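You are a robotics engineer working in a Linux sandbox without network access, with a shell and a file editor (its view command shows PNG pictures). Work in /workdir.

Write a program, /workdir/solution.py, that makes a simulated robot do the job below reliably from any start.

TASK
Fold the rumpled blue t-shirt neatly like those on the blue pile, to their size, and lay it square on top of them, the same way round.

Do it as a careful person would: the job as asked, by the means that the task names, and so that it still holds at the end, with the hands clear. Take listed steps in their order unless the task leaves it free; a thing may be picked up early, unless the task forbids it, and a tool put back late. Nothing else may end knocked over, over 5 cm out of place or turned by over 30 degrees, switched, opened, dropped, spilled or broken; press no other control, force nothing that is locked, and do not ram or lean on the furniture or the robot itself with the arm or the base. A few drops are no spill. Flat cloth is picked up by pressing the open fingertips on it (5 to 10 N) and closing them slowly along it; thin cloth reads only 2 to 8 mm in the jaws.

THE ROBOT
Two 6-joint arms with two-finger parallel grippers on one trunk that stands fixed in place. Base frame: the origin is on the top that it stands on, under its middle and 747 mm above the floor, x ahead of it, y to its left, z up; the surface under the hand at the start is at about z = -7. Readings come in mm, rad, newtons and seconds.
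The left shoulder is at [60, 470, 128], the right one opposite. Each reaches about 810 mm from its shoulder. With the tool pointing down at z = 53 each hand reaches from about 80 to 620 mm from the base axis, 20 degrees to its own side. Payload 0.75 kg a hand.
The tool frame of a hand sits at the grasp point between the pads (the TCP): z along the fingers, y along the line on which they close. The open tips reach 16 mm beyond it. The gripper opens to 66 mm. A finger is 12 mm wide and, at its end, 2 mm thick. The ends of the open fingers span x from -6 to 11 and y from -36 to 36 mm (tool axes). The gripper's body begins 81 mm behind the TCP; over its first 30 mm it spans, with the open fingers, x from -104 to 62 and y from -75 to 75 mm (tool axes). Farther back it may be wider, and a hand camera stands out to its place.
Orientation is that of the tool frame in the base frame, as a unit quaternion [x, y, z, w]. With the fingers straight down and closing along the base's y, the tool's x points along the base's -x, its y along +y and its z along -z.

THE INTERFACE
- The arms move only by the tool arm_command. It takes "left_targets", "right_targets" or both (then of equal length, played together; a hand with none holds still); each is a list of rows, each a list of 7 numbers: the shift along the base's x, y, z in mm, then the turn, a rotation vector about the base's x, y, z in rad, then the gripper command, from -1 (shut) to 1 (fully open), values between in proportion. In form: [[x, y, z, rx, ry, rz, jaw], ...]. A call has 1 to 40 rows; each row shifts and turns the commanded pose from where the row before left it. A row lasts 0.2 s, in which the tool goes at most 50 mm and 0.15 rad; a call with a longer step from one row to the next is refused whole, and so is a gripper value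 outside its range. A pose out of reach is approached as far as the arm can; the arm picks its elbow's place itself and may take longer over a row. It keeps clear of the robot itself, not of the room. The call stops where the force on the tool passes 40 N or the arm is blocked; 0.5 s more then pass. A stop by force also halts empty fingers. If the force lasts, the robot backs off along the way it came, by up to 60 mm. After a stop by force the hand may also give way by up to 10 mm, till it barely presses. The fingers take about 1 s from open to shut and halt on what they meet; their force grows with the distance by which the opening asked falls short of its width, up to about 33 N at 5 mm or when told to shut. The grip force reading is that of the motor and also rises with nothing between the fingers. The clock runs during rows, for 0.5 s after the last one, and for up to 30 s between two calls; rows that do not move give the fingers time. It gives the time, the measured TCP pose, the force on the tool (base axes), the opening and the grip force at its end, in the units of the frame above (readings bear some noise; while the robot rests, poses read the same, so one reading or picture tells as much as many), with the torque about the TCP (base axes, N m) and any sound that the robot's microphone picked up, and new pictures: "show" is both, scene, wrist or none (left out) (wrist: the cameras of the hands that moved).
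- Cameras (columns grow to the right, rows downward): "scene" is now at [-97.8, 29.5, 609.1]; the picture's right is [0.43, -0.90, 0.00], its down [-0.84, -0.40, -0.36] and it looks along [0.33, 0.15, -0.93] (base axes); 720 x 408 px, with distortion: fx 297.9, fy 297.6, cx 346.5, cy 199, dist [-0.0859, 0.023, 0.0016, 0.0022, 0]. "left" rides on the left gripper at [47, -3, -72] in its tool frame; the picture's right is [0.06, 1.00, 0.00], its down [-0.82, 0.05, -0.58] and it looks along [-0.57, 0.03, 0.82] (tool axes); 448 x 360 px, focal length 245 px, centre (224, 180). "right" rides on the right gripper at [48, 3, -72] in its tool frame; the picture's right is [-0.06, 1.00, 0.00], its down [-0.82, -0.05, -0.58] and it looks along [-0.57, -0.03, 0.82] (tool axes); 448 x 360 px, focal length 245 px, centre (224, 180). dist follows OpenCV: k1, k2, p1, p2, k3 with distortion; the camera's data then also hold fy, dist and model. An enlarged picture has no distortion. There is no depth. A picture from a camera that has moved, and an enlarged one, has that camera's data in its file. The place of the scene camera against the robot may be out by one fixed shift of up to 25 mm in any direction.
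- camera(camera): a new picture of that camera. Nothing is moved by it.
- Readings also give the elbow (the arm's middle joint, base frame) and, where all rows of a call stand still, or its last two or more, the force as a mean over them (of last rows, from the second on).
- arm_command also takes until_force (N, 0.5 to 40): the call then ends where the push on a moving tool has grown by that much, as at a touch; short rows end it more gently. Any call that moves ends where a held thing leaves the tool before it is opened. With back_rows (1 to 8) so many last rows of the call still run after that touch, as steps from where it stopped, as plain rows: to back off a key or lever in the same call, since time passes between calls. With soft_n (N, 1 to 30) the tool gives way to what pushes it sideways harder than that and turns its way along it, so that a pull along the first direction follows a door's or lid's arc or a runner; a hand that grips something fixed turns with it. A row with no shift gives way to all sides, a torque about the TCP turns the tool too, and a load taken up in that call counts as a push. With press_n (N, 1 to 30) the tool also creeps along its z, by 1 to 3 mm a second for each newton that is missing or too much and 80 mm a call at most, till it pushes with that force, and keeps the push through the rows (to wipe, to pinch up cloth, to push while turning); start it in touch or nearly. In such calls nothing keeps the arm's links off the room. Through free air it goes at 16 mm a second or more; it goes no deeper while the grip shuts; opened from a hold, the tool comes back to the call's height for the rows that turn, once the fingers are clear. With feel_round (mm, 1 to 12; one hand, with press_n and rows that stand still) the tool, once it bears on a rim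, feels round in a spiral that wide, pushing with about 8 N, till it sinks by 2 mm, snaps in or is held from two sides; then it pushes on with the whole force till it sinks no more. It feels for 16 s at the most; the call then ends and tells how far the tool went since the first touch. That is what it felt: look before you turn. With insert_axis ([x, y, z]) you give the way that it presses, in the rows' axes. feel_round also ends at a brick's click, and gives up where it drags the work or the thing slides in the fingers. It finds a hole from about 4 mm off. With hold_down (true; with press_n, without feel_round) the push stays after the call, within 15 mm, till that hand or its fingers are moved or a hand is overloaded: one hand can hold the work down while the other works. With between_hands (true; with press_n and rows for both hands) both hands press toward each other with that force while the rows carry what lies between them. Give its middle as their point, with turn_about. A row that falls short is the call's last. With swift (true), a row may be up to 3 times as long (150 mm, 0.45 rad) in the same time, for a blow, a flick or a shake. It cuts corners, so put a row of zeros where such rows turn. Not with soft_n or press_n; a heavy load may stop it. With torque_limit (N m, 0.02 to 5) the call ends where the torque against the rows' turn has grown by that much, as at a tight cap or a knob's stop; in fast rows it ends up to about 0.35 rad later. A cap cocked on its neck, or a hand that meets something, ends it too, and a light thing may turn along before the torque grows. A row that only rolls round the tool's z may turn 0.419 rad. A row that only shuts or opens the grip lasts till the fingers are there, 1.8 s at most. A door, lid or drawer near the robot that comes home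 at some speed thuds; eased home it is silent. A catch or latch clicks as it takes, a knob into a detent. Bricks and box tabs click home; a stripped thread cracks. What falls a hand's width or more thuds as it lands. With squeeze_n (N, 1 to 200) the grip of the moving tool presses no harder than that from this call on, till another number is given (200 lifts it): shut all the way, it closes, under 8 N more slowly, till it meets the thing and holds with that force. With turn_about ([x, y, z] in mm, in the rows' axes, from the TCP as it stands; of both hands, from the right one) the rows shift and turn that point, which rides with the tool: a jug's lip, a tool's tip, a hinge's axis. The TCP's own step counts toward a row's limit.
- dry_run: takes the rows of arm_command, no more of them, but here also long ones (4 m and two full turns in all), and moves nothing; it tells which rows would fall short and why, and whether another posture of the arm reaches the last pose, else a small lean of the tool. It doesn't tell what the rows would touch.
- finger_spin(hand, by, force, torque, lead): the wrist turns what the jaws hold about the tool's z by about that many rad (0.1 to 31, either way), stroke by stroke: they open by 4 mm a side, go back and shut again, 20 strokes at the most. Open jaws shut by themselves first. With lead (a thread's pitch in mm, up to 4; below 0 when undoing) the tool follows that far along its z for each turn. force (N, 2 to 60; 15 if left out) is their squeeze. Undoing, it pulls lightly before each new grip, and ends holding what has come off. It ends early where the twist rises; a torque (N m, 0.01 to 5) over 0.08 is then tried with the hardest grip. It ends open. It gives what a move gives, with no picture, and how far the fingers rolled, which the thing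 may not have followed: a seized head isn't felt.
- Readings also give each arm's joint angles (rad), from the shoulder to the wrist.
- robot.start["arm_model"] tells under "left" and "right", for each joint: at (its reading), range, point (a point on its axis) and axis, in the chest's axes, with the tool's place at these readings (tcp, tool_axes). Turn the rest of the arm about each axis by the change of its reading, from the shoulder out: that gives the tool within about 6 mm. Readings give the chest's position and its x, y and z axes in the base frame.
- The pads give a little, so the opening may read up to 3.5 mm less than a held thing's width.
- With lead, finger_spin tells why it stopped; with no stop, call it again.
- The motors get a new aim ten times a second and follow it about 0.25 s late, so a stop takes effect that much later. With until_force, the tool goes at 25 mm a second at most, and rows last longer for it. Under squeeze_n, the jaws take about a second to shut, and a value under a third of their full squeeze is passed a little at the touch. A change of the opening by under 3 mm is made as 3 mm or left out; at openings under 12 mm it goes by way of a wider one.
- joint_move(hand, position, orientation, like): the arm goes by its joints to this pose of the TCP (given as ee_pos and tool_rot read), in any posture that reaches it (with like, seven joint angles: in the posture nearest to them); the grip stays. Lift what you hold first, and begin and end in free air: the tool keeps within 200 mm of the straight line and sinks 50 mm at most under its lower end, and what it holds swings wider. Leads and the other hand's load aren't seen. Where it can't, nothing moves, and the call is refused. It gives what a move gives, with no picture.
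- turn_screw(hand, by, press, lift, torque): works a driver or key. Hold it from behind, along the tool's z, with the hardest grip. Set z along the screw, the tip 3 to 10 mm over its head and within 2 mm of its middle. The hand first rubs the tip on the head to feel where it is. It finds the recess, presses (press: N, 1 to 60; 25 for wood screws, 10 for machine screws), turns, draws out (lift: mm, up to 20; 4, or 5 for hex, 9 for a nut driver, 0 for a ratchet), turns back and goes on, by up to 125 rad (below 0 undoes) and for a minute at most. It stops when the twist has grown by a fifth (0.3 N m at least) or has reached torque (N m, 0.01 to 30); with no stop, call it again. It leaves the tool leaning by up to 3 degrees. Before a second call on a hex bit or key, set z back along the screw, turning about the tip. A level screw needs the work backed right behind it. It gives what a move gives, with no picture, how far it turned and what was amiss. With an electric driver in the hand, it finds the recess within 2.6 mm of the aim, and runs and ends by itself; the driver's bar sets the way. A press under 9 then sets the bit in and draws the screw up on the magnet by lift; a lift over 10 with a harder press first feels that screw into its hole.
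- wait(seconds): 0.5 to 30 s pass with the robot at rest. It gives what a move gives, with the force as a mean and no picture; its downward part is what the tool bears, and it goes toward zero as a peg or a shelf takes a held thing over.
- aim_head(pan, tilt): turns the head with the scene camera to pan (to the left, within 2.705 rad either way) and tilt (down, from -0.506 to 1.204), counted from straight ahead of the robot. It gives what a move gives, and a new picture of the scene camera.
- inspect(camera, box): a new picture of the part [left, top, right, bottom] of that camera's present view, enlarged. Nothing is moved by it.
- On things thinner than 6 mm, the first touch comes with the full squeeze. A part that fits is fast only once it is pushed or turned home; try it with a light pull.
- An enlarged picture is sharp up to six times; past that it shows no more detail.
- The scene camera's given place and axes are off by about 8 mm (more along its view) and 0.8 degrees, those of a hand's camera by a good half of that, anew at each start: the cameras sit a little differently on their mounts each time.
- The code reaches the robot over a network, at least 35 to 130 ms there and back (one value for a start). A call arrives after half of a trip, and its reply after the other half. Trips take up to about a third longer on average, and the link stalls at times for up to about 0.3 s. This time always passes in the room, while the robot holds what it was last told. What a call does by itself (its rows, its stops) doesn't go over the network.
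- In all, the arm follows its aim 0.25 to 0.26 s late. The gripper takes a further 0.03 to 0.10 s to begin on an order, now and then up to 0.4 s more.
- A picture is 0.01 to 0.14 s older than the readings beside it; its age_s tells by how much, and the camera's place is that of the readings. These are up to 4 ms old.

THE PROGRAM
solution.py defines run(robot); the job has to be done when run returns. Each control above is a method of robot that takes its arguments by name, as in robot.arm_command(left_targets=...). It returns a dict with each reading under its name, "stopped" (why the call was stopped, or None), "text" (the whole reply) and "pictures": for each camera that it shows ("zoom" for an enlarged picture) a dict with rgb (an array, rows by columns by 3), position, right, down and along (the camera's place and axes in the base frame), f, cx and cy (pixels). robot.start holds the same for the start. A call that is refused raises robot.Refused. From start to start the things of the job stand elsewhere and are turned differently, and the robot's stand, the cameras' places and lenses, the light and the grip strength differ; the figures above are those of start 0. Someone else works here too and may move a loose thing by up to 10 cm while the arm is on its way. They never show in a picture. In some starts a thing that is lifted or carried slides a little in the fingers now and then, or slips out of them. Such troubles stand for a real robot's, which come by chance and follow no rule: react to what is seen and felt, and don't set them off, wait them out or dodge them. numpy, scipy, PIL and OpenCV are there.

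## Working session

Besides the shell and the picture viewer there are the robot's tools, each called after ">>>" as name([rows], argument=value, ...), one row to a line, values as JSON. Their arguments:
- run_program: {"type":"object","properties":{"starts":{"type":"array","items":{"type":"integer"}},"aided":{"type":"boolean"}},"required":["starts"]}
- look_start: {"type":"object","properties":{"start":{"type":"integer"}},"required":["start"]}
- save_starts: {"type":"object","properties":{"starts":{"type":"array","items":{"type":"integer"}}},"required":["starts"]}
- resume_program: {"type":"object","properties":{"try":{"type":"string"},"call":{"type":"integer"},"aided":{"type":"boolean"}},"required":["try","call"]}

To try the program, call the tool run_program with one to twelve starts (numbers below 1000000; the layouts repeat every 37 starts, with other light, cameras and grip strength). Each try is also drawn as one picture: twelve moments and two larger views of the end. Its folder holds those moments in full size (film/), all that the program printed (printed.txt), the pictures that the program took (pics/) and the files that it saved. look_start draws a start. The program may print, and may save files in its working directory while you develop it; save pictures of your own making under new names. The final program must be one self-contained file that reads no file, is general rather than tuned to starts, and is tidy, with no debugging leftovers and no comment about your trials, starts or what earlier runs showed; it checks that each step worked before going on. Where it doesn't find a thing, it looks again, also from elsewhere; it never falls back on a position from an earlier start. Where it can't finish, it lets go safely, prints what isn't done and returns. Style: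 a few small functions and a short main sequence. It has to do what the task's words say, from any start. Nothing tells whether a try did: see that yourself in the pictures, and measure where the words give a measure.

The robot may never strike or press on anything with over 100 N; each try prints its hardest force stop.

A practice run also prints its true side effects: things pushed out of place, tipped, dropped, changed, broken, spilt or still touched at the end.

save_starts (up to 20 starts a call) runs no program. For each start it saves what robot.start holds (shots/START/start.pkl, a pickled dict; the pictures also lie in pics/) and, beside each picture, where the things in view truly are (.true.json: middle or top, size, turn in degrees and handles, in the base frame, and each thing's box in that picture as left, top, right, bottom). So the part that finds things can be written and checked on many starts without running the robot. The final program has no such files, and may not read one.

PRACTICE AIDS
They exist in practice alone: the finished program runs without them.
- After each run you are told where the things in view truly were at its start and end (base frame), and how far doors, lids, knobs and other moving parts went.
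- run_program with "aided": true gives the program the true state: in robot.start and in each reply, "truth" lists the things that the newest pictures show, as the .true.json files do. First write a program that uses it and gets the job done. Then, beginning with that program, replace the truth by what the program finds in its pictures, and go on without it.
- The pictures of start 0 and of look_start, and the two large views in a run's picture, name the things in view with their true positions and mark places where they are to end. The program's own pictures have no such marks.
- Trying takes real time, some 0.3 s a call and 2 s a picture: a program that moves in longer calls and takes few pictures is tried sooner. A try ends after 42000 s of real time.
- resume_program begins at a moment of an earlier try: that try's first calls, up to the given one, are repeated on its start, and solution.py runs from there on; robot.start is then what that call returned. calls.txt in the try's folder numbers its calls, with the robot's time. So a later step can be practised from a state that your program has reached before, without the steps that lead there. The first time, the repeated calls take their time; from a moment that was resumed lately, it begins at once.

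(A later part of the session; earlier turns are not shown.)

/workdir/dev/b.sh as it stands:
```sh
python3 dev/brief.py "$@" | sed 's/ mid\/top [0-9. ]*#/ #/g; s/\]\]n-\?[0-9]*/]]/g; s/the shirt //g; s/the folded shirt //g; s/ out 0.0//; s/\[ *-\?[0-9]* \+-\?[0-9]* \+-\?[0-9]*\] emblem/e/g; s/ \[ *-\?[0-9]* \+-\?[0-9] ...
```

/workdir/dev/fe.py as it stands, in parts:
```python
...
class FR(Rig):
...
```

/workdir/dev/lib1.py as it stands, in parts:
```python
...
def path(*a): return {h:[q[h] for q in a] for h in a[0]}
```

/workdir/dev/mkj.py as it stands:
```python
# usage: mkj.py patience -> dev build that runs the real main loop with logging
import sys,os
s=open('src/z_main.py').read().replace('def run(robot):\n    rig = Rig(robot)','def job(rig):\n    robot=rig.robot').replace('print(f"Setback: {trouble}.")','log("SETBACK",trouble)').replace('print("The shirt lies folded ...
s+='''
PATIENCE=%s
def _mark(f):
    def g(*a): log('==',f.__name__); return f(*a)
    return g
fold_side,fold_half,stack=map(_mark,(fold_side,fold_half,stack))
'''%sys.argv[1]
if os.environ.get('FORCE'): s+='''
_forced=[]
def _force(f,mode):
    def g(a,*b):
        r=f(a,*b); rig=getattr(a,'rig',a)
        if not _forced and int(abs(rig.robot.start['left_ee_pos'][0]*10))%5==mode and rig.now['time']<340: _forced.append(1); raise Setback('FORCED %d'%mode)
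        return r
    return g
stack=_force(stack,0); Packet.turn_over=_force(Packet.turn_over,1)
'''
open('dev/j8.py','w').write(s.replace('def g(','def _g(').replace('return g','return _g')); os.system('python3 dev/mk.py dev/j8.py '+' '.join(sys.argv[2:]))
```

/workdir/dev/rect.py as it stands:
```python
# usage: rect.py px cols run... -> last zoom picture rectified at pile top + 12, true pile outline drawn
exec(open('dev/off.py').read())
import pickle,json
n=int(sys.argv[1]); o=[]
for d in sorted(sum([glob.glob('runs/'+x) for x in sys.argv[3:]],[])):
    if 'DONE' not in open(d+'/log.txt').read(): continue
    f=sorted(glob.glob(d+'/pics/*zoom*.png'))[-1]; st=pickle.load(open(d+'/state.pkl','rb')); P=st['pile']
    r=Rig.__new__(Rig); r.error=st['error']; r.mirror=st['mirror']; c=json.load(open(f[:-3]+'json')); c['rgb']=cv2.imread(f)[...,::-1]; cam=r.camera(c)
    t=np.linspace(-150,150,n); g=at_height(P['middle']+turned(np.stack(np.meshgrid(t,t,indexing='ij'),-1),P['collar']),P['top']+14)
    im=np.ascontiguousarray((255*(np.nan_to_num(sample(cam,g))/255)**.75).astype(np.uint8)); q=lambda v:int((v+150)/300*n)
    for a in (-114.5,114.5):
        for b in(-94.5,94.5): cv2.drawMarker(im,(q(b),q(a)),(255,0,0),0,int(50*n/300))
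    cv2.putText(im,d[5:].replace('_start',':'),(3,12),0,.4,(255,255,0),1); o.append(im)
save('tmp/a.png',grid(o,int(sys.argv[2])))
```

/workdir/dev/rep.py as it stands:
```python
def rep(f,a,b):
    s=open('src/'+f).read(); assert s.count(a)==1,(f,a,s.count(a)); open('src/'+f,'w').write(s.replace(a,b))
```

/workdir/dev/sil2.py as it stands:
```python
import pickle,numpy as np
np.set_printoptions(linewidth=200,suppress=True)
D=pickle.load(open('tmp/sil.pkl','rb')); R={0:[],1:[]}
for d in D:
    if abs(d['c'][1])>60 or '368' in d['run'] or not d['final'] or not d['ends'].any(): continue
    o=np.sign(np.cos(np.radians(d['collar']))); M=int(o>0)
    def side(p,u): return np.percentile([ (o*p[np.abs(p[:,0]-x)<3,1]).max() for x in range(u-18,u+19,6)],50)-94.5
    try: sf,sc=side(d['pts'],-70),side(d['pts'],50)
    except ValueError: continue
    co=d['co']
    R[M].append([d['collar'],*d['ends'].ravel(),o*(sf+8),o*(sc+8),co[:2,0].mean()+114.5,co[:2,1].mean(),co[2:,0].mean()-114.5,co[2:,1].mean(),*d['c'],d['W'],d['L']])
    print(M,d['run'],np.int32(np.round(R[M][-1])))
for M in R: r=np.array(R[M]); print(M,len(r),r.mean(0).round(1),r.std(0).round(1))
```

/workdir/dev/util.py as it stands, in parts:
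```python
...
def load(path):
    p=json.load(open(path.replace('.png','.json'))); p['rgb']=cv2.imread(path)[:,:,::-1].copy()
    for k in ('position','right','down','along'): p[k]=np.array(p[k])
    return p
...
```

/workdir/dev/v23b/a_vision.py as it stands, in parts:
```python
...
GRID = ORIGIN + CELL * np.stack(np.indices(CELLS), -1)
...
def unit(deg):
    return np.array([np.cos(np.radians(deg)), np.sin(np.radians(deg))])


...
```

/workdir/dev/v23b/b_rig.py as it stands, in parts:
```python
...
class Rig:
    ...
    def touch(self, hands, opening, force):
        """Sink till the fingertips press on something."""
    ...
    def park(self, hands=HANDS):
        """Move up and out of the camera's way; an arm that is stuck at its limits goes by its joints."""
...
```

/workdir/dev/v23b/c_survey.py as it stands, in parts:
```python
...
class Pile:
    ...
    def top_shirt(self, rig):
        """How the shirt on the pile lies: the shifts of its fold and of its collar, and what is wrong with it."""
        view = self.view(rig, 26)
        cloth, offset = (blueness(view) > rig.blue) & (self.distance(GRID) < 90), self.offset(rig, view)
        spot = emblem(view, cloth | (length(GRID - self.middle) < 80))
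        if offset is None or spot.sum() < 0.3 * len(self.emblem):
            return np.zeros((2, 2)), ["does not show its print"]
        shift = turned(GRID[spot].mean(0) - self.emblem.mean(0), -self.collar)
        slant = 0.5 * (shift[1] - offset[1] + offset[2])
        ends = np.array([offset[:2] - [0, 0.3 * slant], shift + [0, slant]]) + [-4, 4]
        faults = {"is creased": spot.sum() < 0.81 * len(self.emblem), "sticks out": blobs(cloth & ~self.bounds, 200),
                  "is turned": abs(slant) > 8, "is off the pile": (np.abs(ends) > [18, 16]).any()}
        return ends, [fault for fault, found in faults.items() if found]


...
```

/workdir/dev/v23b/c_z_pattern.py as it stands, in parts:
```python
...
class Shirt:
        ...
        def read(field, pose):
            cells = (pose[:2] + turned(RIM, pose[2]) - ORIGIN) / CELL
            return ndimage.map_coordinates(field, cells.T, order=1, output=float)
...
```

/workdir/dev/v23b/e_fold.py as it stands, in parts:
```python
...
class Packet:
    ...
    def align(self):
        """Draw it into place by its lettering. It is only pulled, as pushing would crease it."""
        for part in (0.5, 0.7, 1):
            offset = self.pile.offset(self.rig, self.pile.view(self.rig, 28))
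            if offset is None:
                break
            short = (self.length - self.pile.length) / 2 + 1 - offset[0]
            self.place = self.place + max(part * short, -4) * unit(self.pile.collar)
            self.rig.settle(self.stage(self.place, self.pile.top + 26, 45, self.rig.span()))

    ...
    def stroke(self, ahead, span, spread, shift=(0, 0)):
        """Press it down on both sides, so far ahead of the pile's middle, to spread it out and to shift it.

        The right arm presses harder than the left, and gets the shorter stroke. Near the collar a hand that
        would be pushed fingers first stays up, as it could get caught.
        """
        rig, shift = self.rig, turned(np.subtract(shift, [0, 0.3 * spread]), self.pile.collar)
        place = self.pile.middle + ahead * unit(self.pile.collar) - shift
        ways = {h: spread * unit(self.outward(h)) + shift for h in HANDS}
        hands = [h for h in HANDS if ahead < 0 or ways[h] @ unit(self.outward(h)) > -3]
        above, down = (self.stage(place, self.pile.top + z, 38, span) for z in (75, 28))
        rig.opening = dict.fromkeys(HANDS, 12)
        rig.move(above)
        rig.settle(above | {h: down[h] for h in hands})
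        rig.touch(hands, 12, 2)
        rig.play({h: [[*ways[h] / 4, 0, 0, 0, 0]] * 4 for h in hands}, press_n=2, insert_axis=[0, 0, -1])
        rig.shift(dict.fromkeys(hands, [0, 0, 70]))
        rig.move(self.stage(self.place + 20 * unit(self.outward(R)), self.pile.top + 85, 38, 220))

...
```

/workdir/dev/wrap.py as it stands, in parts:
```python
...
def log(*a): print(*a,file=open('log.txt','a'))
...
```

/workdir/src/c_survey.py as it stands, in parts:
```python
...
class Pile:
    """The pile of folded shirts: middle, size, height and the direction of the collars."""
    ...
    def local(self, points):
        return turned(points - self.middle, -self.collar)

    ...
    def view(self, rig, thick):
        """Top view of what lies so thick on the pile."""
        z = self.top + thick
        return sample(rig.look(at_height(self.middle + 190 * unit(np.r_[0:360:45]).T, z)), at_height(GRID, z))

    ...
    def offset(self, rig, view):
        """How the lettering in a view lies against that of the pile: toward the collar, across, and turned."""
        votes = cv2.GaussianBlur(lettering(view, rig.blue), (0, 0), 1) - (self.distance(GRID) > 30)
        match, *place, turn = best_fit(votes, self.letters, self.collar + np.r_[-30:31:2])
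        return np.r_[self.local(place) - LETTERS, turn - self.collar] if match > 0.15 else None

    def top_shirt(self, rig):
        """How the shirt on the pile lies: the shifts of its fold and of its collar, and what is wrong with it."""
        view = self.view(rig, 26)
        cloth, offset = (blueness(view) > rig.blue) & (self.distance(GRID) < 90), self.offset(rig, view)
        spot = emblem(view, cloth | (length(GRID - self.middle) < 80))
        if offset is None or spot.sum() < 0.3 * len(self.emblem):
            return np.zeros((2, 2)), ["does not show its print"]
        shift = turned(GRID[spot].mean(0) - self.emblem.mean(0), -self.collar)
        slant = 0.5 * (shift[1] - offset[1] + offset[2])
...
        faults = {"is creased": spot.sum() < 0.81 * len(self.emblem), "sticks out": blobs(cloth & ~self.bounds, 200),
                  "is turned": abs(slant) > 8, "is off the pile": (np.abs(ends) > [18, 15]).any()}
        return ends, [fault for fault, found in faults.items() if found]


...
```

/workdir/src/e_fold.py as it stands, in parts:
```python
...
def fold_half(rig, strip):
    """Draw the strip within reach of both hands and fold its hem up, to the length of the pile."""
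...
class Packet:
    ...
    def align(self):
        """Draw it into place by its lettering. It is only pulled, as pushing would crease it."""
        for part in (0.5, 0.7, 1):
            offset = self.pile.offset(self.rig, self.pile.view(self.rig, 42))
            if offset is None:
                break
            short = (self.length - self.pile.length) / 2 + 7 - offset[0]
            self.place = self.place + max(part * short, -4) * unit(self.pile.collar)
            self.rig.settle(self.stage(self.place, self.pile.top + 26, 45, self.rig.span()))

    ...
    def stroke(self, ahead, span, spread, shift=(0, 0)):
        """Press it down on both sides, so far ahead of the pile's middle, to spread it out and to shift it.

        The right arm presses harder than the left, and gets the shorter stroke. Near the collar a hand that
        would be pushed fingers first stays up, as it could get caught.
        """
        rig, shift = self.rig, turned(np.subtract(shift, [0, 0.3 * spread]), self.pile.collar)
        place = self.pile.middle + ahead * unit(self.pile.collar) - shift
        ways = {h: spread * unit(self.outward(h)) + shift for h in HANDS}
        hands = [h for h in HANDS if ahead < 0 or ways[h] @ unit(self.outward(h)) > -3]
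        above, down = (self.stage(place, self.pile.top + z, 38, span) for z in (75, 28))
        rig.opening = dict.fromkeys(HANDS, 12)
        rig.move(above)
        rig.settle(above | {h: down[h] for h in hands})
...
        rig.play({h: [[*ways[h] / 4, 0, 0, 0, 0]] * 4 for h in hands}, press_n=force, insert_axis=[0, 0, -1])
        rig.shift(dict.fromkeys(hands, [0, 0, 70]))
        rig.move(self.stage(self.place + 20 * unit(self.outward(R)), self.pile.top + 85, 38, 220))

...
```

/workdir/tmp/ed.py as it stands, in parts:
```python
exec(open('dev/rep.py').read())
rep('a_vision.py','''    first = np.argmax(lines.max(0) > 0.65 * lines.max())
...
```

```bash
cd /workdir && cp -r src dev/v23b && python3 - <<'E'
exec(open('dev/rep.py').read())
rep('c_survey.py','''        ends = np.array([offset[:2] - [0, 0.3 * slant], shift + [0, slant]]) + [-4, 4]
''','''        away = np.sign(unit(self.collar)[0])  # only the side away from the camera stands out against the table
        ahead, across = self.local(GRID[cloth]).T
        rim = [np.percentile(away * across[np.abs(ahead - x) < 20], 98) - self.width / 2 for x in (-70, 50)]
        ends = np.array([offset[:2] + [0, 3 - 0.3 * slant], shift + [0, slant - 6]]) - [7 + 3 * away, 0]
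        ends[:, 1] = 0.55 * (ends[:, 1] + away * np.add(rim, [10, -4]))
''')
rep('c_survey.py','> [18, 16]','> [18, 15]')
rep('e_fold.py','self.pile.view(self.rig, 28))','self.pile.view(self.rig, 42))')
rep('e_fold.py','/ 2 + 1 - offset[0]','/ 2 + 7 - offset[0]')
rep('e_fold.py','''        rig.touch(hands, 12, 2)
''','''        force = 6 if hands == [L] else 2
        rig.touch(hands, 12, force)
''')
rep('e_fold.py','press_n=2, insert_axis','press_n=force, insert_axis')
E
cat > dev/al.py <<'E'
# lettering offsets at the align looks for two assumed heights
import sys; sys.path.insert(0,'/workdir'); __name__='x'
exec(open('dev/fe.py').read())
for d in sorted(sum([glob.glob('runs/'+x) for x in sys.argv[1:]],[])):
    s=open(d+'/log.txt').read()
    c=[int(l.split()[0].strip(':.')) for l in open(d+'/calls.txt') if 'inspect' in l]; fs=sorted(glob.glob(d+'/pics/*_zoom.png'))
    if len(c)!=len(fs): continue
    F=dict(zip(c,fs)); st=pickle.load(open(d+'/state.pkl','rb')); rig=FR(st); o=[]
    for m in re.finditer(r'(fold_half.park.move) #(\d+)|((?:lay|align).settle\S*) #(\d+)[^\n]*\nOFFSET',s):
        if m[1]:
            if int(m[2])+2 not in F: continue
            rig.f=F[int(m[2])+2]; rig.pile=P=Pile(rig,st['pile']['top'])
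        else:
            rig.f=F[int(m[4])+1]; o.append([None if (x:=P.offset(rig,P.view(rig,t))) is None else int(round(x[0])) for t in (28,42)])
    print(d[5:],round(P.collar),P.middle.round(),o)
E
python3 dev/al.py '071_*'; cat dev/off.py | head -20
```

```text
071_start357 -3 [120. 236.] [[-18, -22], [-8, -12], [-4, -7]]
071_start358 -180 [218. 210.] [[-15, -3], [-5, 7], [1, 11]]
071_start359 -179 [187. 189.] [[-17, -7], [-7, 3], [-3, 7]]
071_start360 0 [121. 242.] [[-2, -4], [0, -2], [0, -4]]
071_start361 -176 [199. 169.] [[-16, -6], [-8, 3], [-6, 4]]
071_start362 -180 [242. 238.] [[-39, -27], [-19, -9], [-9, 3]]
071_start363 -180 [237. 189.] [[-32, -20], [-14, -4], [-6, 4]]
071_start364 174 [228. 204.] [[-33, -23], [-15, -5], [-5, 5]]
071_start365 -176 [121. 189.] [[-18, -10], [-8, -2], [-6, 2]]
071_start366 -175 [117. 232.] [[-27, -18], [-13, -4], [-6, 2]]
071_start367 176 [233. 211.] [[-35, -25], [-18, -9], [-9, 1]]
071_start368 -173 [107. 232.] [[-4, 3], [-2, 5], [-4, 5]]
# offline helpers: exec(open('dev/off.py').read())
import sys,glob,json,os
sys.path.insert(0,'/workdir')
from dev.util import load,grid,save
if os.path.exists('tmp/a.png'): os.remove('tmp/a.png')
for f in sorted(glob.glob('src/[a-y]_*.py')): exec(open(f).read())
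def ld(f):
    p=load(f); p['dist']=np.array(p.get('dist') or [0]*5,float); p.setdefault('fy',p['f']); return p
def px(p): return tuple(((np.asarray(p[:2])-ORIGIN)/CELL).round().astype(int)[::-1].tolist())
```

```bash
cd /workdir && python3 - <<'E'
exec(open('dev/rep.py').read())
rep('e_fold.py','self.pile.view(self.rig, 42))','self.pile.view(self.rig, 36))')
E
python3 dev/sil0.py '069_*' '070_*' '071_*' '068_*' '067_*'; python3 dev/sil2.py | sort -s -k1,1 | awk '{gsub(/[\[\]]/," "); print $1,$2,"est",$4,$5,$6,$7,"true",$10,$11,$12,$13,"c",$14,$15}' | column -t | awk '{printf "%s%s", $0, (NR%2?"  | ":"\n")}' | sed 's/  */ /g'; python3 dev/fake.py 176 200 186 420 -q | tail -3; python3 dev/mkj.py 520; grep -n "force = 6\|PATIENCE" solution.py
```

```text
238
trail
clear
ok
677:PATIENCE = 1200  # seconds after which the shirt is not picked up anew
865:    while hang != DOUBLED or rig.now["time"] < PATIENCE + 100:
1098:        force = 6 if hands == [L] else 2
1279:        if rig.now["time"] > PATIENCE:
1287:PATIENCE=520bash: column: command not found
```

```bash
cd /workdir && python3 - <<'E'
import pickle,numpy as np
D=pickle.load(open('tmp/sil.pkl','rb')); R=[]
for d in D:
    if not d['final'] or not d['ends'].any(): continue
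    co=d['co']; t=[co[:2,1].mean(),co[2:,1].mean()]; M=abs(d['collar'])<90
    R.append([M,*(d['ends'][:,1]-t)])
    if max(np.abs(t))>19 or (np.abs(d['ends'])>[16,12]).any(): print('M' if M else ' ',d['run'],d['ends'].round().astype(int).tolist(),np.round(t),d['c'])
R=np.array(R)
for m in 0,1: print(R[R[:,0]==m].mean(0).round(1),R[R[:,0]==m].std(0).round(1))
E
```

```text
  067:254 [[3, 1], [4, 15]] [ 4. 22.] [-6, 17]
M 067:259 [[-9, 4], [-13, -18]] [  6. -22.] [-15, 4]
M 067:268 [[-6, -27], [-13, -30]] [-20.  -2.] [-10, -15]
M 067:274 [[-4, -3], [-2, -16]] [ -2. -13.] [-15, -4]
  067:276 [[7, 3], [5, 16]] [ 0. 18.] [-6, 13]
  067:281 [[6, 8], [4, 12]] [6. 8.] [-1, 12]
  067:290 [[5, -6], [5, 16]] [-17.  24.] [6, 5]
  068:297 [[11, -5], [9, 14]] [-4.  5.] [3, 0]
  068:299 [[14, 2], [18, 8]] [ 1. 12.] [5, 6]
M 068:300 [[-1, 17], [-2, -9]] [34. -6.] [-11, 10]
  068:302 [[18, -22], [14, -20]] [-12. -21.] [-6, -18]
M 068:303 [[-6, -7], [-6, -18]] [-20. -16.] [-13, -14]
  068:306 [[18, 4], [16, 3]] [0. 1.] [2, -1]
  068:308 [[7, 9], [6, 16]] [4. 1.] [-18, -2]
M 068:320 [[5, 6], [6, -30]] [  1. -30.] [-12, -10]
  068:331 [[9, 4], [3, 12]] [ 4. 12.] [-18, 14]
  069:334 [[10, 6], [-1, 21]] [ 2. 12.] [3, 8]
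  069:336 [[15, 10], [11, 11]] [ 6. 22.] [5, 20]
M 069:337 [[-2, 17], [-8, -5]] [ 33. -18.] [-15, 17]
  070:345 [[11, -2], [10, 22]] [-14.   5.] [-6, 0]
  070:347 [[7, 15], [1, 22]] [14. 16.] [-4, 21]
  070:348 [[-4, 17], [-8, 19]] [15. 20.] [0, 19]
  070:350 [[7, -7], [8, 11]] [-6. 20.] [0, 7]
  070:353 [[13, 21], [9, 18]] [613. 737.] [-105, 700]
  070:354 [[8, -4], [16, 12]] [-4.  5.] [8, 1]
M 071:357 [[-6, -9], [-7, -31]] [-10. -39.] [-12, -22]
M 071:360 [[-4, 0], [-7, -28]] [  0. -32.] [-23, -16]
  071:362 [[3, -6], [5, 15]] [-6. 24.] [1, 10]
[  0.  -12.2 -14.9] [  0.   87.6 106.3]
[ 1.  -2.2 -2.7] [ 0.   8.4 10.7]
```

```bash
cd /workdir && cat > dev/sil4.py <<'E'
import pickle,numpy as np
D=pickle.load(open('tmp/sil.pkl','rb')); R=[]
for d in D:
    if abs(d['c'][1])>60 or not d['ends'].any(): continue
    co=d['co']; t=[co[:2,1].mean(),co[2:,1].mean()]; M=abs(d['collar'])<90
    R.append([M,*(d['ends'][:,1]-t),d['ends'][:,1].mean()-d['c'][1]])
R=np.array(R)
for m in 0,1: print(R[R[:,0]==m].mean(0).round(1),R[R[:,0]==m].std(0).round(1))
E
python3 dev/sil4.py
```

```text
[ 0.  -0.5  0.4 -1.9] [0.  5.7 7.7 6. ]
[ 1.  -0.9 -1.3 -4.3] [0.  8.  9.6 5.6]
```

```bash
cd /workdir && python3 - <<'E'
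exec(open('dev/rep.py').read())
rep('c_survey.py','> [18, 15]','> [18, 16]')
E
python3 dev/mkj.py 290; cp -r src dev/v24; grep -n "force = 6\|PATIENCE\|18, 16" solution.py
```

```text
591:                  "is turned": abs(slant) > 8, "is off the pile": (np.abs(ends) > [18, 16]).any()}
677:PATIENCE = 1200  # seconds after which the shirt is not picked up anew
865:    while hang != DOUBLED or rig.now["time"] < PATIENCE + 100:
1098:        force = 6 if hands == [L] else 2
1279:        if rig.now["time"] > PATIENCE:
1287:PATIENCE=290
```

>>> run_program(starts=[370,374,377,379,397,407,411,369,371,372,373,375], aided=true)

```text
start 370: the program ran to its end; ended at 331 s after 169 calls; force stops 0; side effects: none; picture: runs/072_start370/film.png
truly, at the start (base frame, mm): rumpled blue t-shirt middle [189.0, 171.0, 21.0], its own corners (two of the hem, then the upper outer ends) [[205.0, 160.0, -3.0], [186.0, 224.0, -3.0], [173.0, 264.0, 1.0], [236.0, 83.0, -4.0]], the middle of its top edge [217.0, 282.0, -3.0], 24% lying open; folded blue t-shirt middle [135.0, -229.0, 47.0], turned -93.0 degrees; folded blue t-shirt middle [148.0, -231.0, 26.0], turned -92.0 degrees; folded blue t-shirt middle [139.0, -227.0, 6.0], turned -94.0 degrees
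truly, at the end (base frame, mm): rumpled blue t-shirt middle [284.0, 11.0, 9.0], its own corners (two of the hem, then the upper outer ends) [[337.0, 108.0, 14.0], [267.0, 118.0, 1.0], [305.0, 14.0, 12.0], [247.0, 33.0, 1.0]], the middle of its top edge [279.0, 119.0, -3.0], 26% lying open; folded blue t-shirt middle [135.0, -229.0, 47.0], turned -93.0 degrees; folded blue t-shirt middle [148.0, -231.0, 26.0], turned -92.0 degrees; folded blue t-shirt middle [139.0, -227.0, 6.0], turned -94.0 degrees

start 374: the program ran to its end; ended at 481 s after 269 calls; force stops 0; side effects: none; picture: runs/072_start374/film.png
truly, at the start (base frame, mm): rumpled blue t-shirt middle [179.0, 192.0, 16.0], its own corners (two of the hem, then the upper outer ends) [[197.0, 185.0, -8.0], [165.0, 243.0, -8.0], [145.0, 280.0, -4.0], [242.0, 116.0, -8.0]], the middle of its top edge [183.0, 307.0, -8.0], 24% lying open; folded blue t-shirt middle [138.0, -195.0, 43.0], turned -94.0 degrees; folded blue t-shirt middle [151.0, -197.0, 22.0], turned -93.0 degrees; folded blue t-shirt middle [142.0, -193.0, 1.0], turned -96.0 degrees
truly, at the end (base frame, mm): rumpled blue t-shirt middle [117.0, -214.0, 66.0], its own corners (two of the hem, then the upper outer ends) [[187.0, -121.0, 57.0], [198.0, -275.0, 56.0], [150.0, -206.0, 60.0], [150.0, -251.0, 75.0]], the middle of its top edge [234.0, -217.0, 55.0], 29% lying open; folded blue t-shirt middle [138.0, -196.0, 43.0], turned -95.0 degrees; folded blue t-shirt middle [151.0, -198.0, 22.0], turned -93.0 degrees; folded blue t-shirt middle [142.0, -194.0, 1.0], turned -96.0 degrees

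start 377: the program ran to its end; ended at 313 s after 167 calls; force stops 0; side effects: none; picture: runs/072_start377/film.png
truly, at the start (base frame, mm): rumpled blue t-shirt middle [182.0, 146.0, 19.0], its own corners (two of the hem, then the upper outer ends) [[199.0, 138.0, -5.0], [171.0, 198.0, -5.0], [152.0, 236.0, -1.0], [242.0, 67.0, -5.0]], the middle of its top edge [192.0, 261.0, -5.0], 24% lying open; folded blue t-shirt middle [121.0, -224.0, 46.0], turned -96.0 degrees; folded blue t-shirt middle [134.0, -226.0, 25.0], turned -95.0 degrees; folded blue t-shirt middle [125.0, -222.0, 4.0], turned -97.0 degrees
truly, at the end (base frame, mm): rumpled blue t-shirt middle [102.0, -228.0, 73.0], its own corners (two of the hem, then the upper outer ends) [[180.0, -218.0, 58.0], [151.0, -284.0, 64.0], [141.0, -203.0, 84.0], [123.0, -259.0, 85.0]], the middle of its top edge [203.0, -253.0, 62.0], 26% lying open; folded blue t-shirt middle [121.0, -225.0, 46.0], turned -96.0 degrees; folded blue t-shirt middle [134.0, -226.0, 25.0], turned -95.0 degrees; folded blue t-shirt middle [125.0, -222.0, 4.0], turned -97.0 degrees

start 379: the program ran to its end; ended at 369 s after 202 calls; force stops 0; side effects: none; picture: runs/072_start379/film.png
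truly, at the start (base frame, mm): rumpled blue t-shirt middle [225.0, 192.0, 17.0], its own corners (two of the hem, then the upper outer ends) [[241.0, 181.0, -8.0], [223.0, 245.0, -8.0], [210.0, 286.0, -4.0], [271.0, 104.0, -8.0]], the middle of its top edge [254.0, 303.0, -8.0], 23% lying open; folded blue t-shirt middle [160.0, -225.0, 43.0], turned -94.0 degrees; folded blue t-shirt middle [173.0, -226.0, 22.0], turned -92.0 degrees; folded blue t-shirt middle [165.0, -223.0, 1.0], turned -95.0 degrees
truly, at the end (base frame, mm): rumpled blue t-shirt middle [156.0, -214.0, 66.0], its own corners (two of the hem, then the upper outer ends) [[253.0, -175.0, 55.0], [193.0, -269.0, 64.0], [188.0, -181.0, 65.0], [183.0, -255.0, 73.0]], the middle of its top edge [261.0, -260.0, 55.0], 28% lying open; folded blue t-shirt middle [160.0, -226.0, 43.0], turned -93.0 degrees; folded blue t-shirt middle [173.0, -228.0, 22.0], turned -92.0 degrees; folded blue t-shirt middle [164.0, -224.0, 1.0], turned -95.0 degrees

start 397: the program ran to its end; ended at 352 s after 189 calls; force stops 0; side effects: none; picture: runs/072_start397/film.png
truly, at the start (base frame, mm): rumpled blue t-shirt middle [101.0, 208.0, 18.0], its own corners (two of the hem, then the upper outer ends) [[120.0, 209.0, -6.0], [66.0, 248.0, -6.0], [32.0, 273.0, -2.0], [191.0, 166.0, -7.0]], the middle of its top edge [55.0, 314.0, -6.0], 24% lying open; folded blue t-shirt middle [124.0, -239.0, 45.0], turned -91.0 degrees; folded blue t-shirt middle [137.0, -240.0, 23.0], turned -90.0 degrees; folded blue t-shirt middle [128.0, -236.0, 3.0], turned -92.0 degrees
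truly, at the end (base frame, mm): rumpled blue t-shirt middle [104.0, -249.0, 69.0], its own corners (two of the hem, then the upper outer ends) [[191.0, -226.0, 57.0], [168.0, -319.0, 56.0], [110.0, -228.0, 66.0], [145.0, -283.0, 78.0]], the middle of its top edge [219.0, -261.0, 57.0], 28% lying open; folded blue t-shirt middle [123.0, -244.0, 45.0], turned -92.0 degrees; folded blue t-shirt middle [134.0, -245.0, 23.0], turned -91.0 degrees; folded blue t-shirt middle [127.0, -242.0, 3.0], turned -94.0 degrees

start 407: the program ran to its end; ended at 356 s after 184 calls; force stops 0; side effects: none; picture: runs/072_start407/film.png
truly, at the start (base frame, mm): rumpled blue t-shirt middle [189.0, 171.0, 26.0], its own corners (two of the hem, then the upper outer ends) [[205.0, 160.0, 1.0], [186.0, 224.0, 1.0], [173.0, 264.0, 5.0], [236.0, 83.0, 1.0]], the middle of its top edge [217.0, 282.0, 1.0], 24% lying open; folded blue t-shirt middle [135.0, -229.0, 52.0], turned -93.0 degrees; folded blue t-shirt middle [148.0, -231.0, 31.0], turned -92.0 degrees; folded blue t-shirt middle [139.0, -227.0, 10.0], turned -94.0 degrees
truly, at the end (base frame, mm): rumpled blue t-shirt middle [135.0, -220.0, 75.0], its own corners (two of the hem, then the upper outer ends) [[235.0, -157.0, 70.0], [212.0, -257.0, 83.0], [161.0, -174.0, 71.0], [159.0, -272.0, 79.0]], the middle of its top edge [239.0, -240.0, 91.0], 25% lying open; folded blue t-shirt middle [135.0, -229.0, 52.0], turned -93.0 degrees; folded blue t-shirt middle [148.0, -231.0, 31.0], turned -92.0 degrees; folded blue t-shirt middle [139.0, -227.0, 10.0], turned -94.0 degrees

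start 411: the program ran to its end; ended at 408 s after 221 calls; force stops 1, the hardest at 48 N; side effects: none; picture: runs/072_start411/film.png
truly, at the start (base frame, mm): rumpled blue t-shirt middle [126.0, 146.0, 24.0], its own corners (two of the hem, then the upper outer ends) [[143.0, 139.0, 0.0], [111.0, 197.0, 0.0], [91.0, 234.0, 4.0], [189.0, 70.0, -1.0]], the middle of its top edge [130.0, 261.0, 0.0], 24% lying open; folded blue t-shirt middle [84.0, -241.0, 50.0], turned -94.0 degrees; folded blue t-shirt middle [97.0, -243.0, 29.0], turned -93.0 degrees; folded blue t-shirt middle [89.0, -239.0, 8.0], turned -96.0 degrees
truly, at the end (base frame, mm): rumpled blue t-shirt middle [72.0, -256.0, 75.0], its own corners (two of the hem, then the upper outer ends) [[161.0, -253.0, 75.0], [140.0, -287.0, 74.0], [100.0, -226.0, 78.0], [110.0, -297.0, 87.0]], the middle of its top edge [171.0, -232.0, 63.0], 25% lying open; folded blue t-shirt middle [84.0, -241.0, 50.0], turned -95.0 degrees; folded blue t-shirt middle [97.0, -243.0, 29.0], turned -93.0 degrees; folded blue t-shirt middle [89.0, -239.0, 8.0], turned -96.0 degrees

start 369: the program ran to its end; ended at 291 s after 154 calls; force stops 0; side effects: none; picture: runs/072_start369/film.png
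truly, at the start (base frame, mm): rumpled blue t-shirt middle [262.0, -180.0, 17.0], its own corners (two of the hem, then the upper outer ends) [[248.0, -167.0, -7.0], [257.0, -234.0, -7.0], [263.0, -275.0, -3.0], [230.0, -87.0, -8.0]], the middle of its top edge [218.0, -286.0, -7.0], 24% lying open; folded blue t-shirt middle [210.0, 226.0, 43.0], turned 89.0 degrees; folded blue t-shirt middle [197.0, 227.0, 22.0], turned 90.0 degrees; folded blue t-shirt middle [205.0, 223.0, 1.0], turned 87.0 degrees
truly, at the end (base frame, mm): rumpled blue t-shirt middle [212.0, 213.0, 67.0], its own corners (two of the hem, then the upper outer ends) [[141.0, 180.0, 61.0], [133.0, 239.0, 65.0], [183.0, 172.0, 72.0], [203.0, 244.0, 59.0]], the middle of its top edge [117.0, 229.0, 55.0], 27% lying open; folded blue t-shirt middle [207.0, 221.0, 43.0], turned 86.0 degrees; folded blue t-shirt middle [198.0, 225.0, 22.0], turned 88.0 degrees; folded blue t-shirt middle [205.0, 223.0, 1.0], turned 87.0 degrees

start 371: the program ran to its end; ended at 297 s after 155 calls; force stops 0; side effects: none; picture: runs/072_start371/film.png
truly, at the start (base frame, mm): rumpled blue t-shirt middle [290.0, -128.0, 21.0], its own corners (two of the hem, then the upper outer ends) [[274.0, -117.0, -3.0], [291.0, -181.0, -3.0], [302.0, -222.0, 1.0], [246.0, -39.0, -4.0]], the middle of its top edge [258.0, -239.0, -3.0], 24% lying open; folded blue t-shirt middle [255.0, 279.0, 47.0], turned 90.0 degrees; folded blue t-shirt middle [242.0, 280.0, 26.0], turned 92.0 degrees; folded blue t-shirt middle [251.0, 277.0, 5.0], turned 89.0 degrees
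truly, at the end (base frame, mm): rumpled blue t-shirt middle [248.0, 274.0, 72.0], its own corners (two of the hem, then the upper outer ends) [[149.0, 254.0, 66.0], [183.0, 291.0, 79.0], [222.0, 230.0, 77.0], [211.0, 320.0, 73.0]], the middle of its top edge [141.0, 276.0, 67.0], 24% lying open; folded blue t-shirt middle [253.0, 277.0, 47.0], turned 92.0 degrees; folded blue t-shirt middle [241.0, 277.0, 26.0], turned 93.0 degrees; folded blue t-shirt middle [249.0, 274.0, 5.0], turned 90.0 degrees

start 372: the program ran to its end; ended at 290 s after 154 calls; force stops 0; side effects: none; picture: runs/072_start372/film.png
truly, at the start (base frame, mm): rumpled blue t-shirt middle [201.0, -207.0, 23.0], its own corners (two of the hem, then the upper outer ends) [[182.0, -202.0, -1.0], [222.0, -256.0, -1.0], [247.0, -289.0, 3.0], [128.0, -140.0, -2.0]], the middle of its top edge [212.0, -321.0, -1.0], 24% lying open; folded blue t-shirt middle [184.0, 232.0, 49.0], turned 87.0 degrees; folded blue t-shirt middle [171.0, 233.0, 28.0], turned 89.0 degrees; folded blue t-shirt middle [180.0, 230.0, 7.0], turned 86.0 degrees
truly, at the end (base frame, mm): rumpled blue t-shirt middle [188.0, 231.0, 71.0], its own corners (two of the hem, then the upper outer ends) [[105.0, 216.0, 70.0], [95.0, 247.0, 67.0], [164.0, 193.0, 74.0], [155.0, 274.0, 72.0]], the middle of its top edge [76.0, 227.0, 61.0], 28% lying open; folded blue t-shirt middle [183.0, 232.0, 49.0], turned 86.0 degrees; folded blue t-shirt middle [171.0, 234.0, 28.0], turned 89.0 degrees; folded blue t-shirt middle [180.0, 230.0, 7.0], turned 86.0 degrees

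start 373: the program ran to its end; ended at 362 s after 183 calls; force stops 0; side effects: none; picture: runs/072_start373/film.png
truly, at the start (base frame, mm): rumpled blue t-shirt middle [28.0, -204.0, 20.0], its own corners (two of the hem, then the upper outer ends) [[9.0, -202.0, -4.0], [57.0, -249.0, -4.0], [88.0, -278.0, 0.0], [-55.0, -151.0, -5.0]], the middle of its top edge [59.0, -315.0, -4.0], 24% lying open
truly, at the end (base frame, mm): rumpled blue t-shirt middle [144.0, -103.0, 15.0], its own corners (two of the hem, then the upper outer ends) [[101.0, -117.0, 9.0], [101.0, -136.0, 60.0], [133.0, -212.0, 8.0], [180.0, 39.0, -1.0]], the middle of its top edge [230.0, -102.0, -4.0], 30% lying open; folded blue t-shirt middle [40.0, 216.0, 46.0], turned 91.0 degrees

start 375: the program ran to its end; ended at 305 s after 154 calls; force stops 0; side effects: none; picture: runs/072_start375/film.png
truly, at the start (base frame, mm): rumpled blue t-shirt middle [262.0, -199.0, 19.0], its own corners (two of the hem, then the upper outer ends) [[247.0, -187.0, -6.0], [264.0, -252.0, -6.0], [275.0, -293.0, -2.0], [219.0, -110.0, -6.0]], the middle of its top edge [231.0, -309.0, -5.0], 24% lying open; folded blue t-shirt middle [203.0, 244.0, 45.0], turned 94.0 degrees; folded blue t-shirt middle [190.0, 244.0, 24.0], turned 95.0 degrees; folded blue t-shirt middle [199.0, 241.0, 3.0], turned 92.0 degrees
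truly, at the end (base frame, mm): rumpled blue t-shirt middle [196.0, 254.0, 69.0], its own corners (two of the hem, then the upper outer ends) [[100.0, 222.0, 69.0], [88.0, 312.0, 57.0], [181.0, 220.0, 71.0], [201.0, 308.0, 64.0]], the middle of its top edge [94.0, 236.0, 68.0], 25% lying open; folded blue t-shirt middle [200.0, 240.0, 45.0], turned 96.0 degrees; folded blue t-shirt middle [188.0, 238.0, 24.0], turned 97.0 degrees; folded blue t-shirt middle [195.0, 236.0, 3.0], turned 94.0 degrees
```

```bash
cd /workdir && sh dev/b.sh '072_*' && python3 dev/rect.py 250 5 '072_*'
```

```text
072:369 E426 .96F .97T .98T .97 [178 426 0.9] PM94 fold_half.move [-2 -5 0 -3] [177 227 0.88] [[6,-13],[4,4]] [[8,-13],[8,1]] [[9,1],[7,0]] [[9,2],[7,0]] e 0.88 c [-6,8] neck [90,-2] #152 t290 DONE;
072:370 ME638 .92T .86x .98F .84x .96F .94T .95 [175 418 0.9] 182 206 0.93 #168 t331 SETBACK a fold did not come out neat;
072:371 E482 .98F .96T .97T .97 [167 425 0.93] [169 221 0.85] [[3,-8],[0,6]] [[3,-9],[2,4]] [[9,5],[1,5]] [[9,5],[1,5]] e 0.89 [ 5 -6] out 16.0 c [5,3] neck [112,-3] #153 t296 DONE;
072:372 E402 .97F .95T .96T .98 [175 423 0.87] [179 219 0.89] [[1,-10],[3,-8]] [[5,-10],[8,0]] [[9,0],[6,-1]] [[9,0],[6,-1]] e 0.96 c [-5,1] neck [106,12] #152 t290 DONE;
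072:373 E266 .91F .93T .94T .91x .89x #110 t219 SETBACK is not in sight; .93x .88x #173 t337 SETBACK is not in sight;
072:374 ME646 .92x .83x .93x .98F .96T .94T .95 [176 426 0.9] [190 230 0.86] [[-5,18],[-11,-22]] [[-3,19],[-7,0]] [[-1,18],[-9,-8]] [[-6,2],[-12,-14]] [[0,8],[-4,-3]] [[0,8],[-4,-3]] e 0.86 c [-19,20] neck [97,13] #267 t481 DONE;
072:375 E442 .97F .95T .97T .97 [170 428 0.93] [172 212 0.91] [[3,-21],[5,-19]] PM139 tidy.stroke.shift [-3 -4 0 2] [[10,-18],[12,-7]] [[9,0],[8,-5]] [[9,2],[8,-5]] e 0.96 c [3,-14] neck [106,-7] #152 t304 DONE;
072:377 ME634 .95x .97F .93T .96T .97 [180 423 0.9] [184 230 0.88] [[-5,-3],[-6,8]] [[-3,-4],[-1,0]] [[-3,-4],[-1,0]] e 0.96 c [-19,5] neck [84,19] #165 t313 SETBACK is turned;
072:379 ME662 .92x .98F .97T .97T .97 [178 427 0.89] [180 222 0.91] [[8,-23],[5,-25]] [[15,-20],[13,-3]] [[5,-16],[3,-2]] [[3,-13],[3,-2]] [[5,-14],[4,-1]] [[5,-13],[3,-1]] e 0.93 c [-5,-12] neck [103,29] #200 t368 SETBACK is turned;
072:397 ME618 .9x .98x PM71 change_hold.pinch.shift [-2 -5 0 -1] .94F .96T .96 [182 428 0.9] [186 230 0.91] [[1,-5],[3,-15]] [[3,-5],[4,-12]] [[3,-4],[5,-4]] [[3,-4],[5,-5]] e 0.88 c [-19,6] neck [97,14] #187 t351 SETBACK is turned;
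072:407 ME642 .9x .98F .97T .98 [170 426 0.91] [176 208 0.87] [[4,15],[0,-24]] [[1,17],[-2,-19]] [[3,20],[-2,-14]] [[-2,2],[-6,-20]] [[2,6],[-1,-7]] [[2,6],[-1,-7]] e 0.88 c [0,-9] neck [104,6] #182 t355 DONE;
072:411 ME598 STOP#17 stopped in row 1 (left hand): .84x .93x .97F .98T .98 [176 426 0.9] [179 223 0.9] [[-9,51],[-12,7]] [[-4,47],[-6,-1]] [[-7,27],[-12,-13]] [[-6,12],[-13,-25]] [[-1,20],[-5,-8]] [[-2,5],[-9,-17]] e 1.02 c [-11,16] neck [86,-17] #219 t407 SETBACK is off the pile;
```

View /workdir/tmp/a.png

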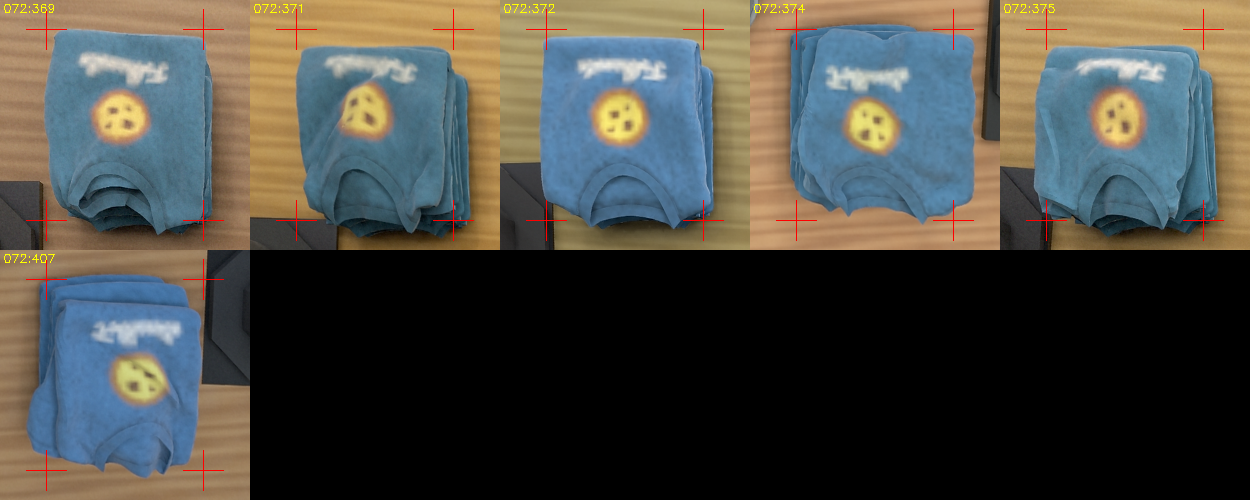

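```bash
cd /workdir && cat dev/rect.py; for s in 377 379 397 411 374; do echo $s; grep -A2 "^OFFSET" runs/072_start$s/log.txt | grep -v "^--\|#" | cut -c1-110 | sed 's/mid.*//; s/emblem/e/; s/corners//' | tr '\n' ' ' | sed 's/OFFSET/\n/g'; echo; done
```

```text
# usage: rect.py px cols run... -> last zoom picture rectified at pile top + 12, true pile outline drawn
exec(open('dev/off.py').read())
import pickle,json
n=int(sys.argv[1]); o=[]
for d in sorted(sum([glob.glob('runs/'+x) for x in sys.argv[3:]],[])):
    if 'DONE' not in open(d+'/log.txt').read(): continue
    f=sorted(glob.glob(d+'/pics/*zoom*.png'))[-1]; st=pickle.load(open(d+'/state.pkl','rb')); P=st['pile']
    r=Rig.__new__(Rig); r.error=st['error']; r.mirror=st['mirror']; c=json.load(open(f[:-3]+'json')); c['rgb']=cv2.imread(f)[...,::-1]; cam=r.camera(c)
    t=np.linspace(-150,150,n); g=at_height(P['middle']+turned(np.stack(np.meshgrid(t,t,indexing='ij'),-1),P['collar']),P['top']+14)
    im=np.ascontiguousarray((255*(np.nan_to_num(sample(cam,g))/255)**.75).astype(np.uint8)); q=lambda v:int((v+150)/300*n)
    for a in (-114.5,114.5):
        for b in(-94.5,94.5): cv2.drawMarker(im,(q(b),q(a)),(255,0,0),0,int(50*n/300))
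    cv2.putText(im,d[5:].replace('_start',':'),(3,12),0,.4,(255,255,0),1); o.append(im)
save('tmp/a.png',grid(o,int(sys.argv[2])))
377

 [-10. -16.   4.] e 0.89 [-11.  -3.] out 0.0 TRUEP c [-31, 1]  [[-120, 84], [53, 73], [44, -90], [-113, -97]] neck [52, 18]  
 [ -2. -21.   8.] e 0.89 [-4. -5.] out 0.0 TRUEP c [-25, -1]  [[58, 74], [61, -79], [-105, -100], [-118, 80]] neck [58, 17]  
 [  8. -20.   8.] e 0.91 [ 7. -4.] out 0.0 TRUEP c [-15, 0]  [[65, 73], [71, -80], [-94, -100], [-106, 81]] neck [71, 18]  
 [  5. -10.  10.] e 0.96 [4. 8.] out 0.0 TRUEP c [-20, 8]  [[53, 100], [83, -56], [-92, -100], [-112, 82]] neck [78, 30]  TOP [[-5, -3], [-6, 8]] ['is turned'] 
 [  7. -12.   6.] e 0.96 [ 9. -0.] out 0.0 TRUEP c [-19, 5]  [[63, 95], [84, -75], [-93, -100], [-111, 82]] neck [84, 19]  TOP [[-3, -4], [-1, 0]] ['is turned'] 
 [14. -0.  6.] e 1.06 [19. 11.] out 292.0 TRUEP c [-19, 5]  [[63, 95], [84, -75], [-93, -100], [-111, 82]] neck [84, 19]  
 [  7. -12.   6.] e 0.96 [9. 0.] out 0.0 TRUEP c [-19, 5]  [[63, 95], [84, -75], [-93, -100], [-111, 82]] neck [84, 19]  TOP [[-3, -4], [-1, 0]] ['is turned'] 
379

 [ -5. -14.   4.] e 0.81 [-10.   0.] out 0.0 TRUEP c [-25, -5]  [[59, 75], [63, -84], [-100, -107], [-123, 65]] neck [69, 17]  
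 [ -1. -19.   8.] e 0.82 [-6.  0.] out 0.0 TRUEP c [-22, -5]  [[61, 76], [66, -85], [-95, -108], [-120, 64]] neck [73, 17]  
 [  3. -21.   8.] e 0.83 [-3. -1.] out 0.0 TRUEP c [-18, -6]  [[65, 76], [69, -85], [-91, -109], [-116, 62]] neck [77, 17]  
 [ 18. -28.   4.] e 0.93 [ 15. -18.] out 52.0 TRUEP c [-4, -23]  [[82, 76], [90, -102], [-83, -119], [-102, 52]] neck [102, 3]  TOP [[8, -23], [5, -25]] ['is off the pile'] 
 [ 25. -20.   8.] e 0.98 [23. -1.] out 16.0 TRUEP c [-1, -15]  [[114, 74], [98, -87], [-77, -118], [-101, 56]] neck [108, 24]  TOP [[15, -20], [13, -3]] ['is turned', 'is off the pile'] 
 [ 15. -14.   6.] e 0.99 [13.  2.] out 0.0 TRUEP c [-5, -13]  [[87, 94], [99, -81], [-80, -115], [-107, 59]] neck [104, 29]  TOP [[5, -16], [3, -2]] ['is turned'] 
 [13. -9.  4.] e 0.95 [13.  4.] out 0.0 TRUEP c [-5, -13]  [[87, 94], [99, -81], [-80, -112], [-107, 60]] neck [104, 29]  TOP [[3, -13], [3, -2]] ['is turned'] 
 [ 15. -12.   6.] e 0.93 [14.  4.] out 0.0 TRUEP c [-5, -13]  [[87, 94], [99, -81], [-80, -112], [-107, 60]] neck [103, 29]  TOP [[5, -14], [4, -1]] ['is turned'] 
 [24. -0.  6.] e 1.02 [26. 16.] out 0.0 TRUEP c [-5, -12]  [[87, 94], [99, -81], [-78, -112], [-107, 60]] neck [103, 29]  
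 [ 15. -10.   4.] e 0.93 [13.  5.] out 0.0 TRUEP c [-5, -12]  [[87, 94], [99, -81], [-78, -112], [-107, 60]] neck [103, 29]  TOP [[5, -13], [3, -1]] ['is turned'] 
397

 [ -5. -18.   4.] e 0.9 [-3. -9.] out 0.0 TRUEP c [-33, 5]  [[48, 83], [68, -54], [-116, -90], [-126, 86]] neck [72, -2]  
 [  3. -18.   4.] e 0.89 [ 6. -9.] out 0.0 TRUEP c [-25, 5]  [[53, 83], [77, -54], [-107, -90], [-121, 84]] neck [80, -1]  
 [  7. -22.   8.] e 0.89 [ 9. -9.] out 0.0 TRUEP c [-24, 4]  [[53, 83], [79, -54], [-105, -91], [-120, 84]] neck [81, 0]  
 [ 11. -18.   4.] e 0.88 [ 13. -13.] out 0.0 TRUEP c [-20, 2]  [[73, 83], [88, -75], [-105, -94], [-116, 84]] neck [91, -1]  TOP [[1, -5], [3, -15]] [] 
 [ 13. -18.   4.] e 0.9 [ 14. -12.] out 0.0 TRUEP c [-19, 3]  [[79, 86], [90, -78], [-105, -94], [-116, 84]] neck [94, 2]  TOP [[3, -5], [4, -12]] [] 
 [ 13. -16.   8.] e 0.88 [15. -6.] out 0.0 TRUEP c [-19, 6]  [[78, 97], [77, -90], [-103, -94], [-116, 84]] neck [97, 14]  TOP [[3, -4], [5, -4]] ['is turned'] 
 [19. -6. 10.] e 0.96 [25.  5.] out 220.0 TRUEP c [-19, 6]  [[78, 97], [77, -90], [-103, -94], [-116, 84]] neck [97, 14]  
 [ 13. -16.   8.] e 0.88 [15. -6.] out 0.0 TRUEP c [-19, 6]  [[78, 97], [77, -90], [-103, -94], [-116, 84]] neck [97, 14]  TOP [[3, -4], [5, -5]] ['is turned'] 
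411

 [ -2.  38. -20.] e 0.97 [-11.  18.] out 148.0 TRUEP c [-14, 17]  [[-61, 130], [77, 52], [52, -84], [-121, -35]] neck [79, -5]  
 [  2.  35. -18.] e 0.98 [-6. 15.] out 124.0 TRUEP c [-10, 16]  [[-57, 127], [81, 49], [57, -85], [-116, -37]] neck [82, -6]  
 [  2.  35. -18.] e 0.98 [-7. 15.] out 104.0 TRUEP c [-11, 16]  [[-58, 127], [80, 51], [57, -85], [-116, -37]] neck [82, -5]  
 [  1.  47. -16.] e 1.13 [-2. 31.] out 916.0 TRUEP c [-12, 29]  [[-66, 133], [98, 76], [69, -67], [-116, -31]] neck [84, 3]  TOP [[-9, 51], [-12, 7]] ['sticks out', 'is turned', 'is off the pile'] 
 [  6.  43. -18.] e 1.11 [ 4. 22.] out 504.0 TRUEP c [-8, 26]  [[-63, 131], [106, 69], [74, -81], [-117, -32]] neck [82, -12]  TOP [[-4, 47], [-6, -1]] ['sticks out', 'is turned', 'is off the pile'] 
 [  3.  19. -12.] e 1.1 [-2.  6.] out 0.0 TRUEP c [-13, 20]  [[-82, 117], [98, 67], [73, -82], [-113, -49]] neck [82, -16]  TOP [[-7, 27], [-12, -13]] ['is turned', 'is off the pile'] 
 [  4.   5. -12.] e 1.08 [-3. -8.] out 0.0 TRUEP c [-13, 14]  [[-88, 106], [92, 66], [73, -85], [-115, -49]] neck [79, -20]  TOP [[-6, 12], [-13, -25]] ['is turned', 'is off the pile'] 
 [ 9. 15. -8.] e 0.99 [5. 5.] out 0.0 TRUEP c [-9, 21]  [[-88, 112], [101, 79], [79, -80], [-110, -51]] neck [86, -10]  TOP [[-1, 20], [-5, -8]] ['is turned', 'is off the pile'] 
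 [13. 11. -8.] e 1.12 [10.  4.] out 0.0 TRUEP c [-11, 16]  [[-95, 101], [95, 79], [80, -83], [-111, -56]] neck [86, -17]  
 [ 8. -1. -8.] e 1.02 [ 1. -7.] out 0.0 TRUEP c [-11, 16]  [[-95, 101], [95, 79], [80, -83], [-111, -56]] neck [86, -17]  TOP [[-2, 5], [-9, -17]] ['is off the pile'] 
374

 [-1.  6.  0.] e 0.47 [-9. -9.] out 20.0 TRUEP c [-27, 19]  [[-100, 117], [96, 33], [51, -91], [-123, -45]] neck [81, 2]  
 [5. 3. 0.] e 0.45 [ -4. -11.] out 0.0 TRUEP c [-25, 17]  [[-100, 112], [96, 34], [57, -93], [-120, -47]] neck [83, 2]  
 [5. 3. 0.] e 0.46 [ -3. -10.] out 0.0 TRUEP c [-25, 18]  [[-101, 112], [98, 37], [58, -92], [-121, -44]] neck [83, 4]  
 [ 5.  1. -6.] e 0.63 [ -1. -15.] out 0.0 TRUEP c [-22, 14]  [[-95, 117], [88, 78], [63, -101], [-113, -60]] neck [91, -11]  TOP [[-5, 18], [-11, -22]] ['is creased', 'is turned', 'is off the pile'] 
 [7. 3. 2.] e 0.79 [ 3. -1.] out 20.0 TRUEP c [-20, 22]  [[-100, 121], [84, 104], [69, -87], [-108, -60]] neck [97, 13]  TOP [[-3, 19], [-7, 0]] ['is creased', 'is off the pile'] 
 [ 9. -1.  0.] e 0.86 [ 1. -9.] out 76.0 TRUEP c [-21, 20]  [[-99, 121], [87, 99], [68, -89], [-109, -61]] neck [96, 8]  TOP [[-1, 18], [-9, -8]] ['is off the pile'] 
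 [  4. -19.  -6.] e 0.86 [ -2. -19.] out 0.0 TRUEP c [-22, 16]  [[-103, 112], [86, 95], [73, -88], [-113, -66]] neck [95, 2]  TOP [[-6, 2], [-12, -14]] [] 
 [10. -9. -4.] e 0.86 [ 6. -7.] out 0.0 TRUEP c [-19, 20]  [[-102, 114], [86, 106], [70, -86], [-109, -66]] neck [97, 13]  TOP [[0, 8], [-4, -3]] [] 
 [17. -3. -2.] e 0.95 [16.  2.] out 1408.0 TRUEP c [-19, 20]  [[-102, 114], [86, 106], [70, -86], [-109, -66]] neck [97, 13]  
 [10. -9. -4.] e 0.86 [ 6. -7.] out 0.0 TRUEP c [-19, 20]  [[-102, 114], [86, 106], [70, -86], [-109, -66]] neck [97, 13]  TOP [[0, 8], [-4, -3]] [] 
```

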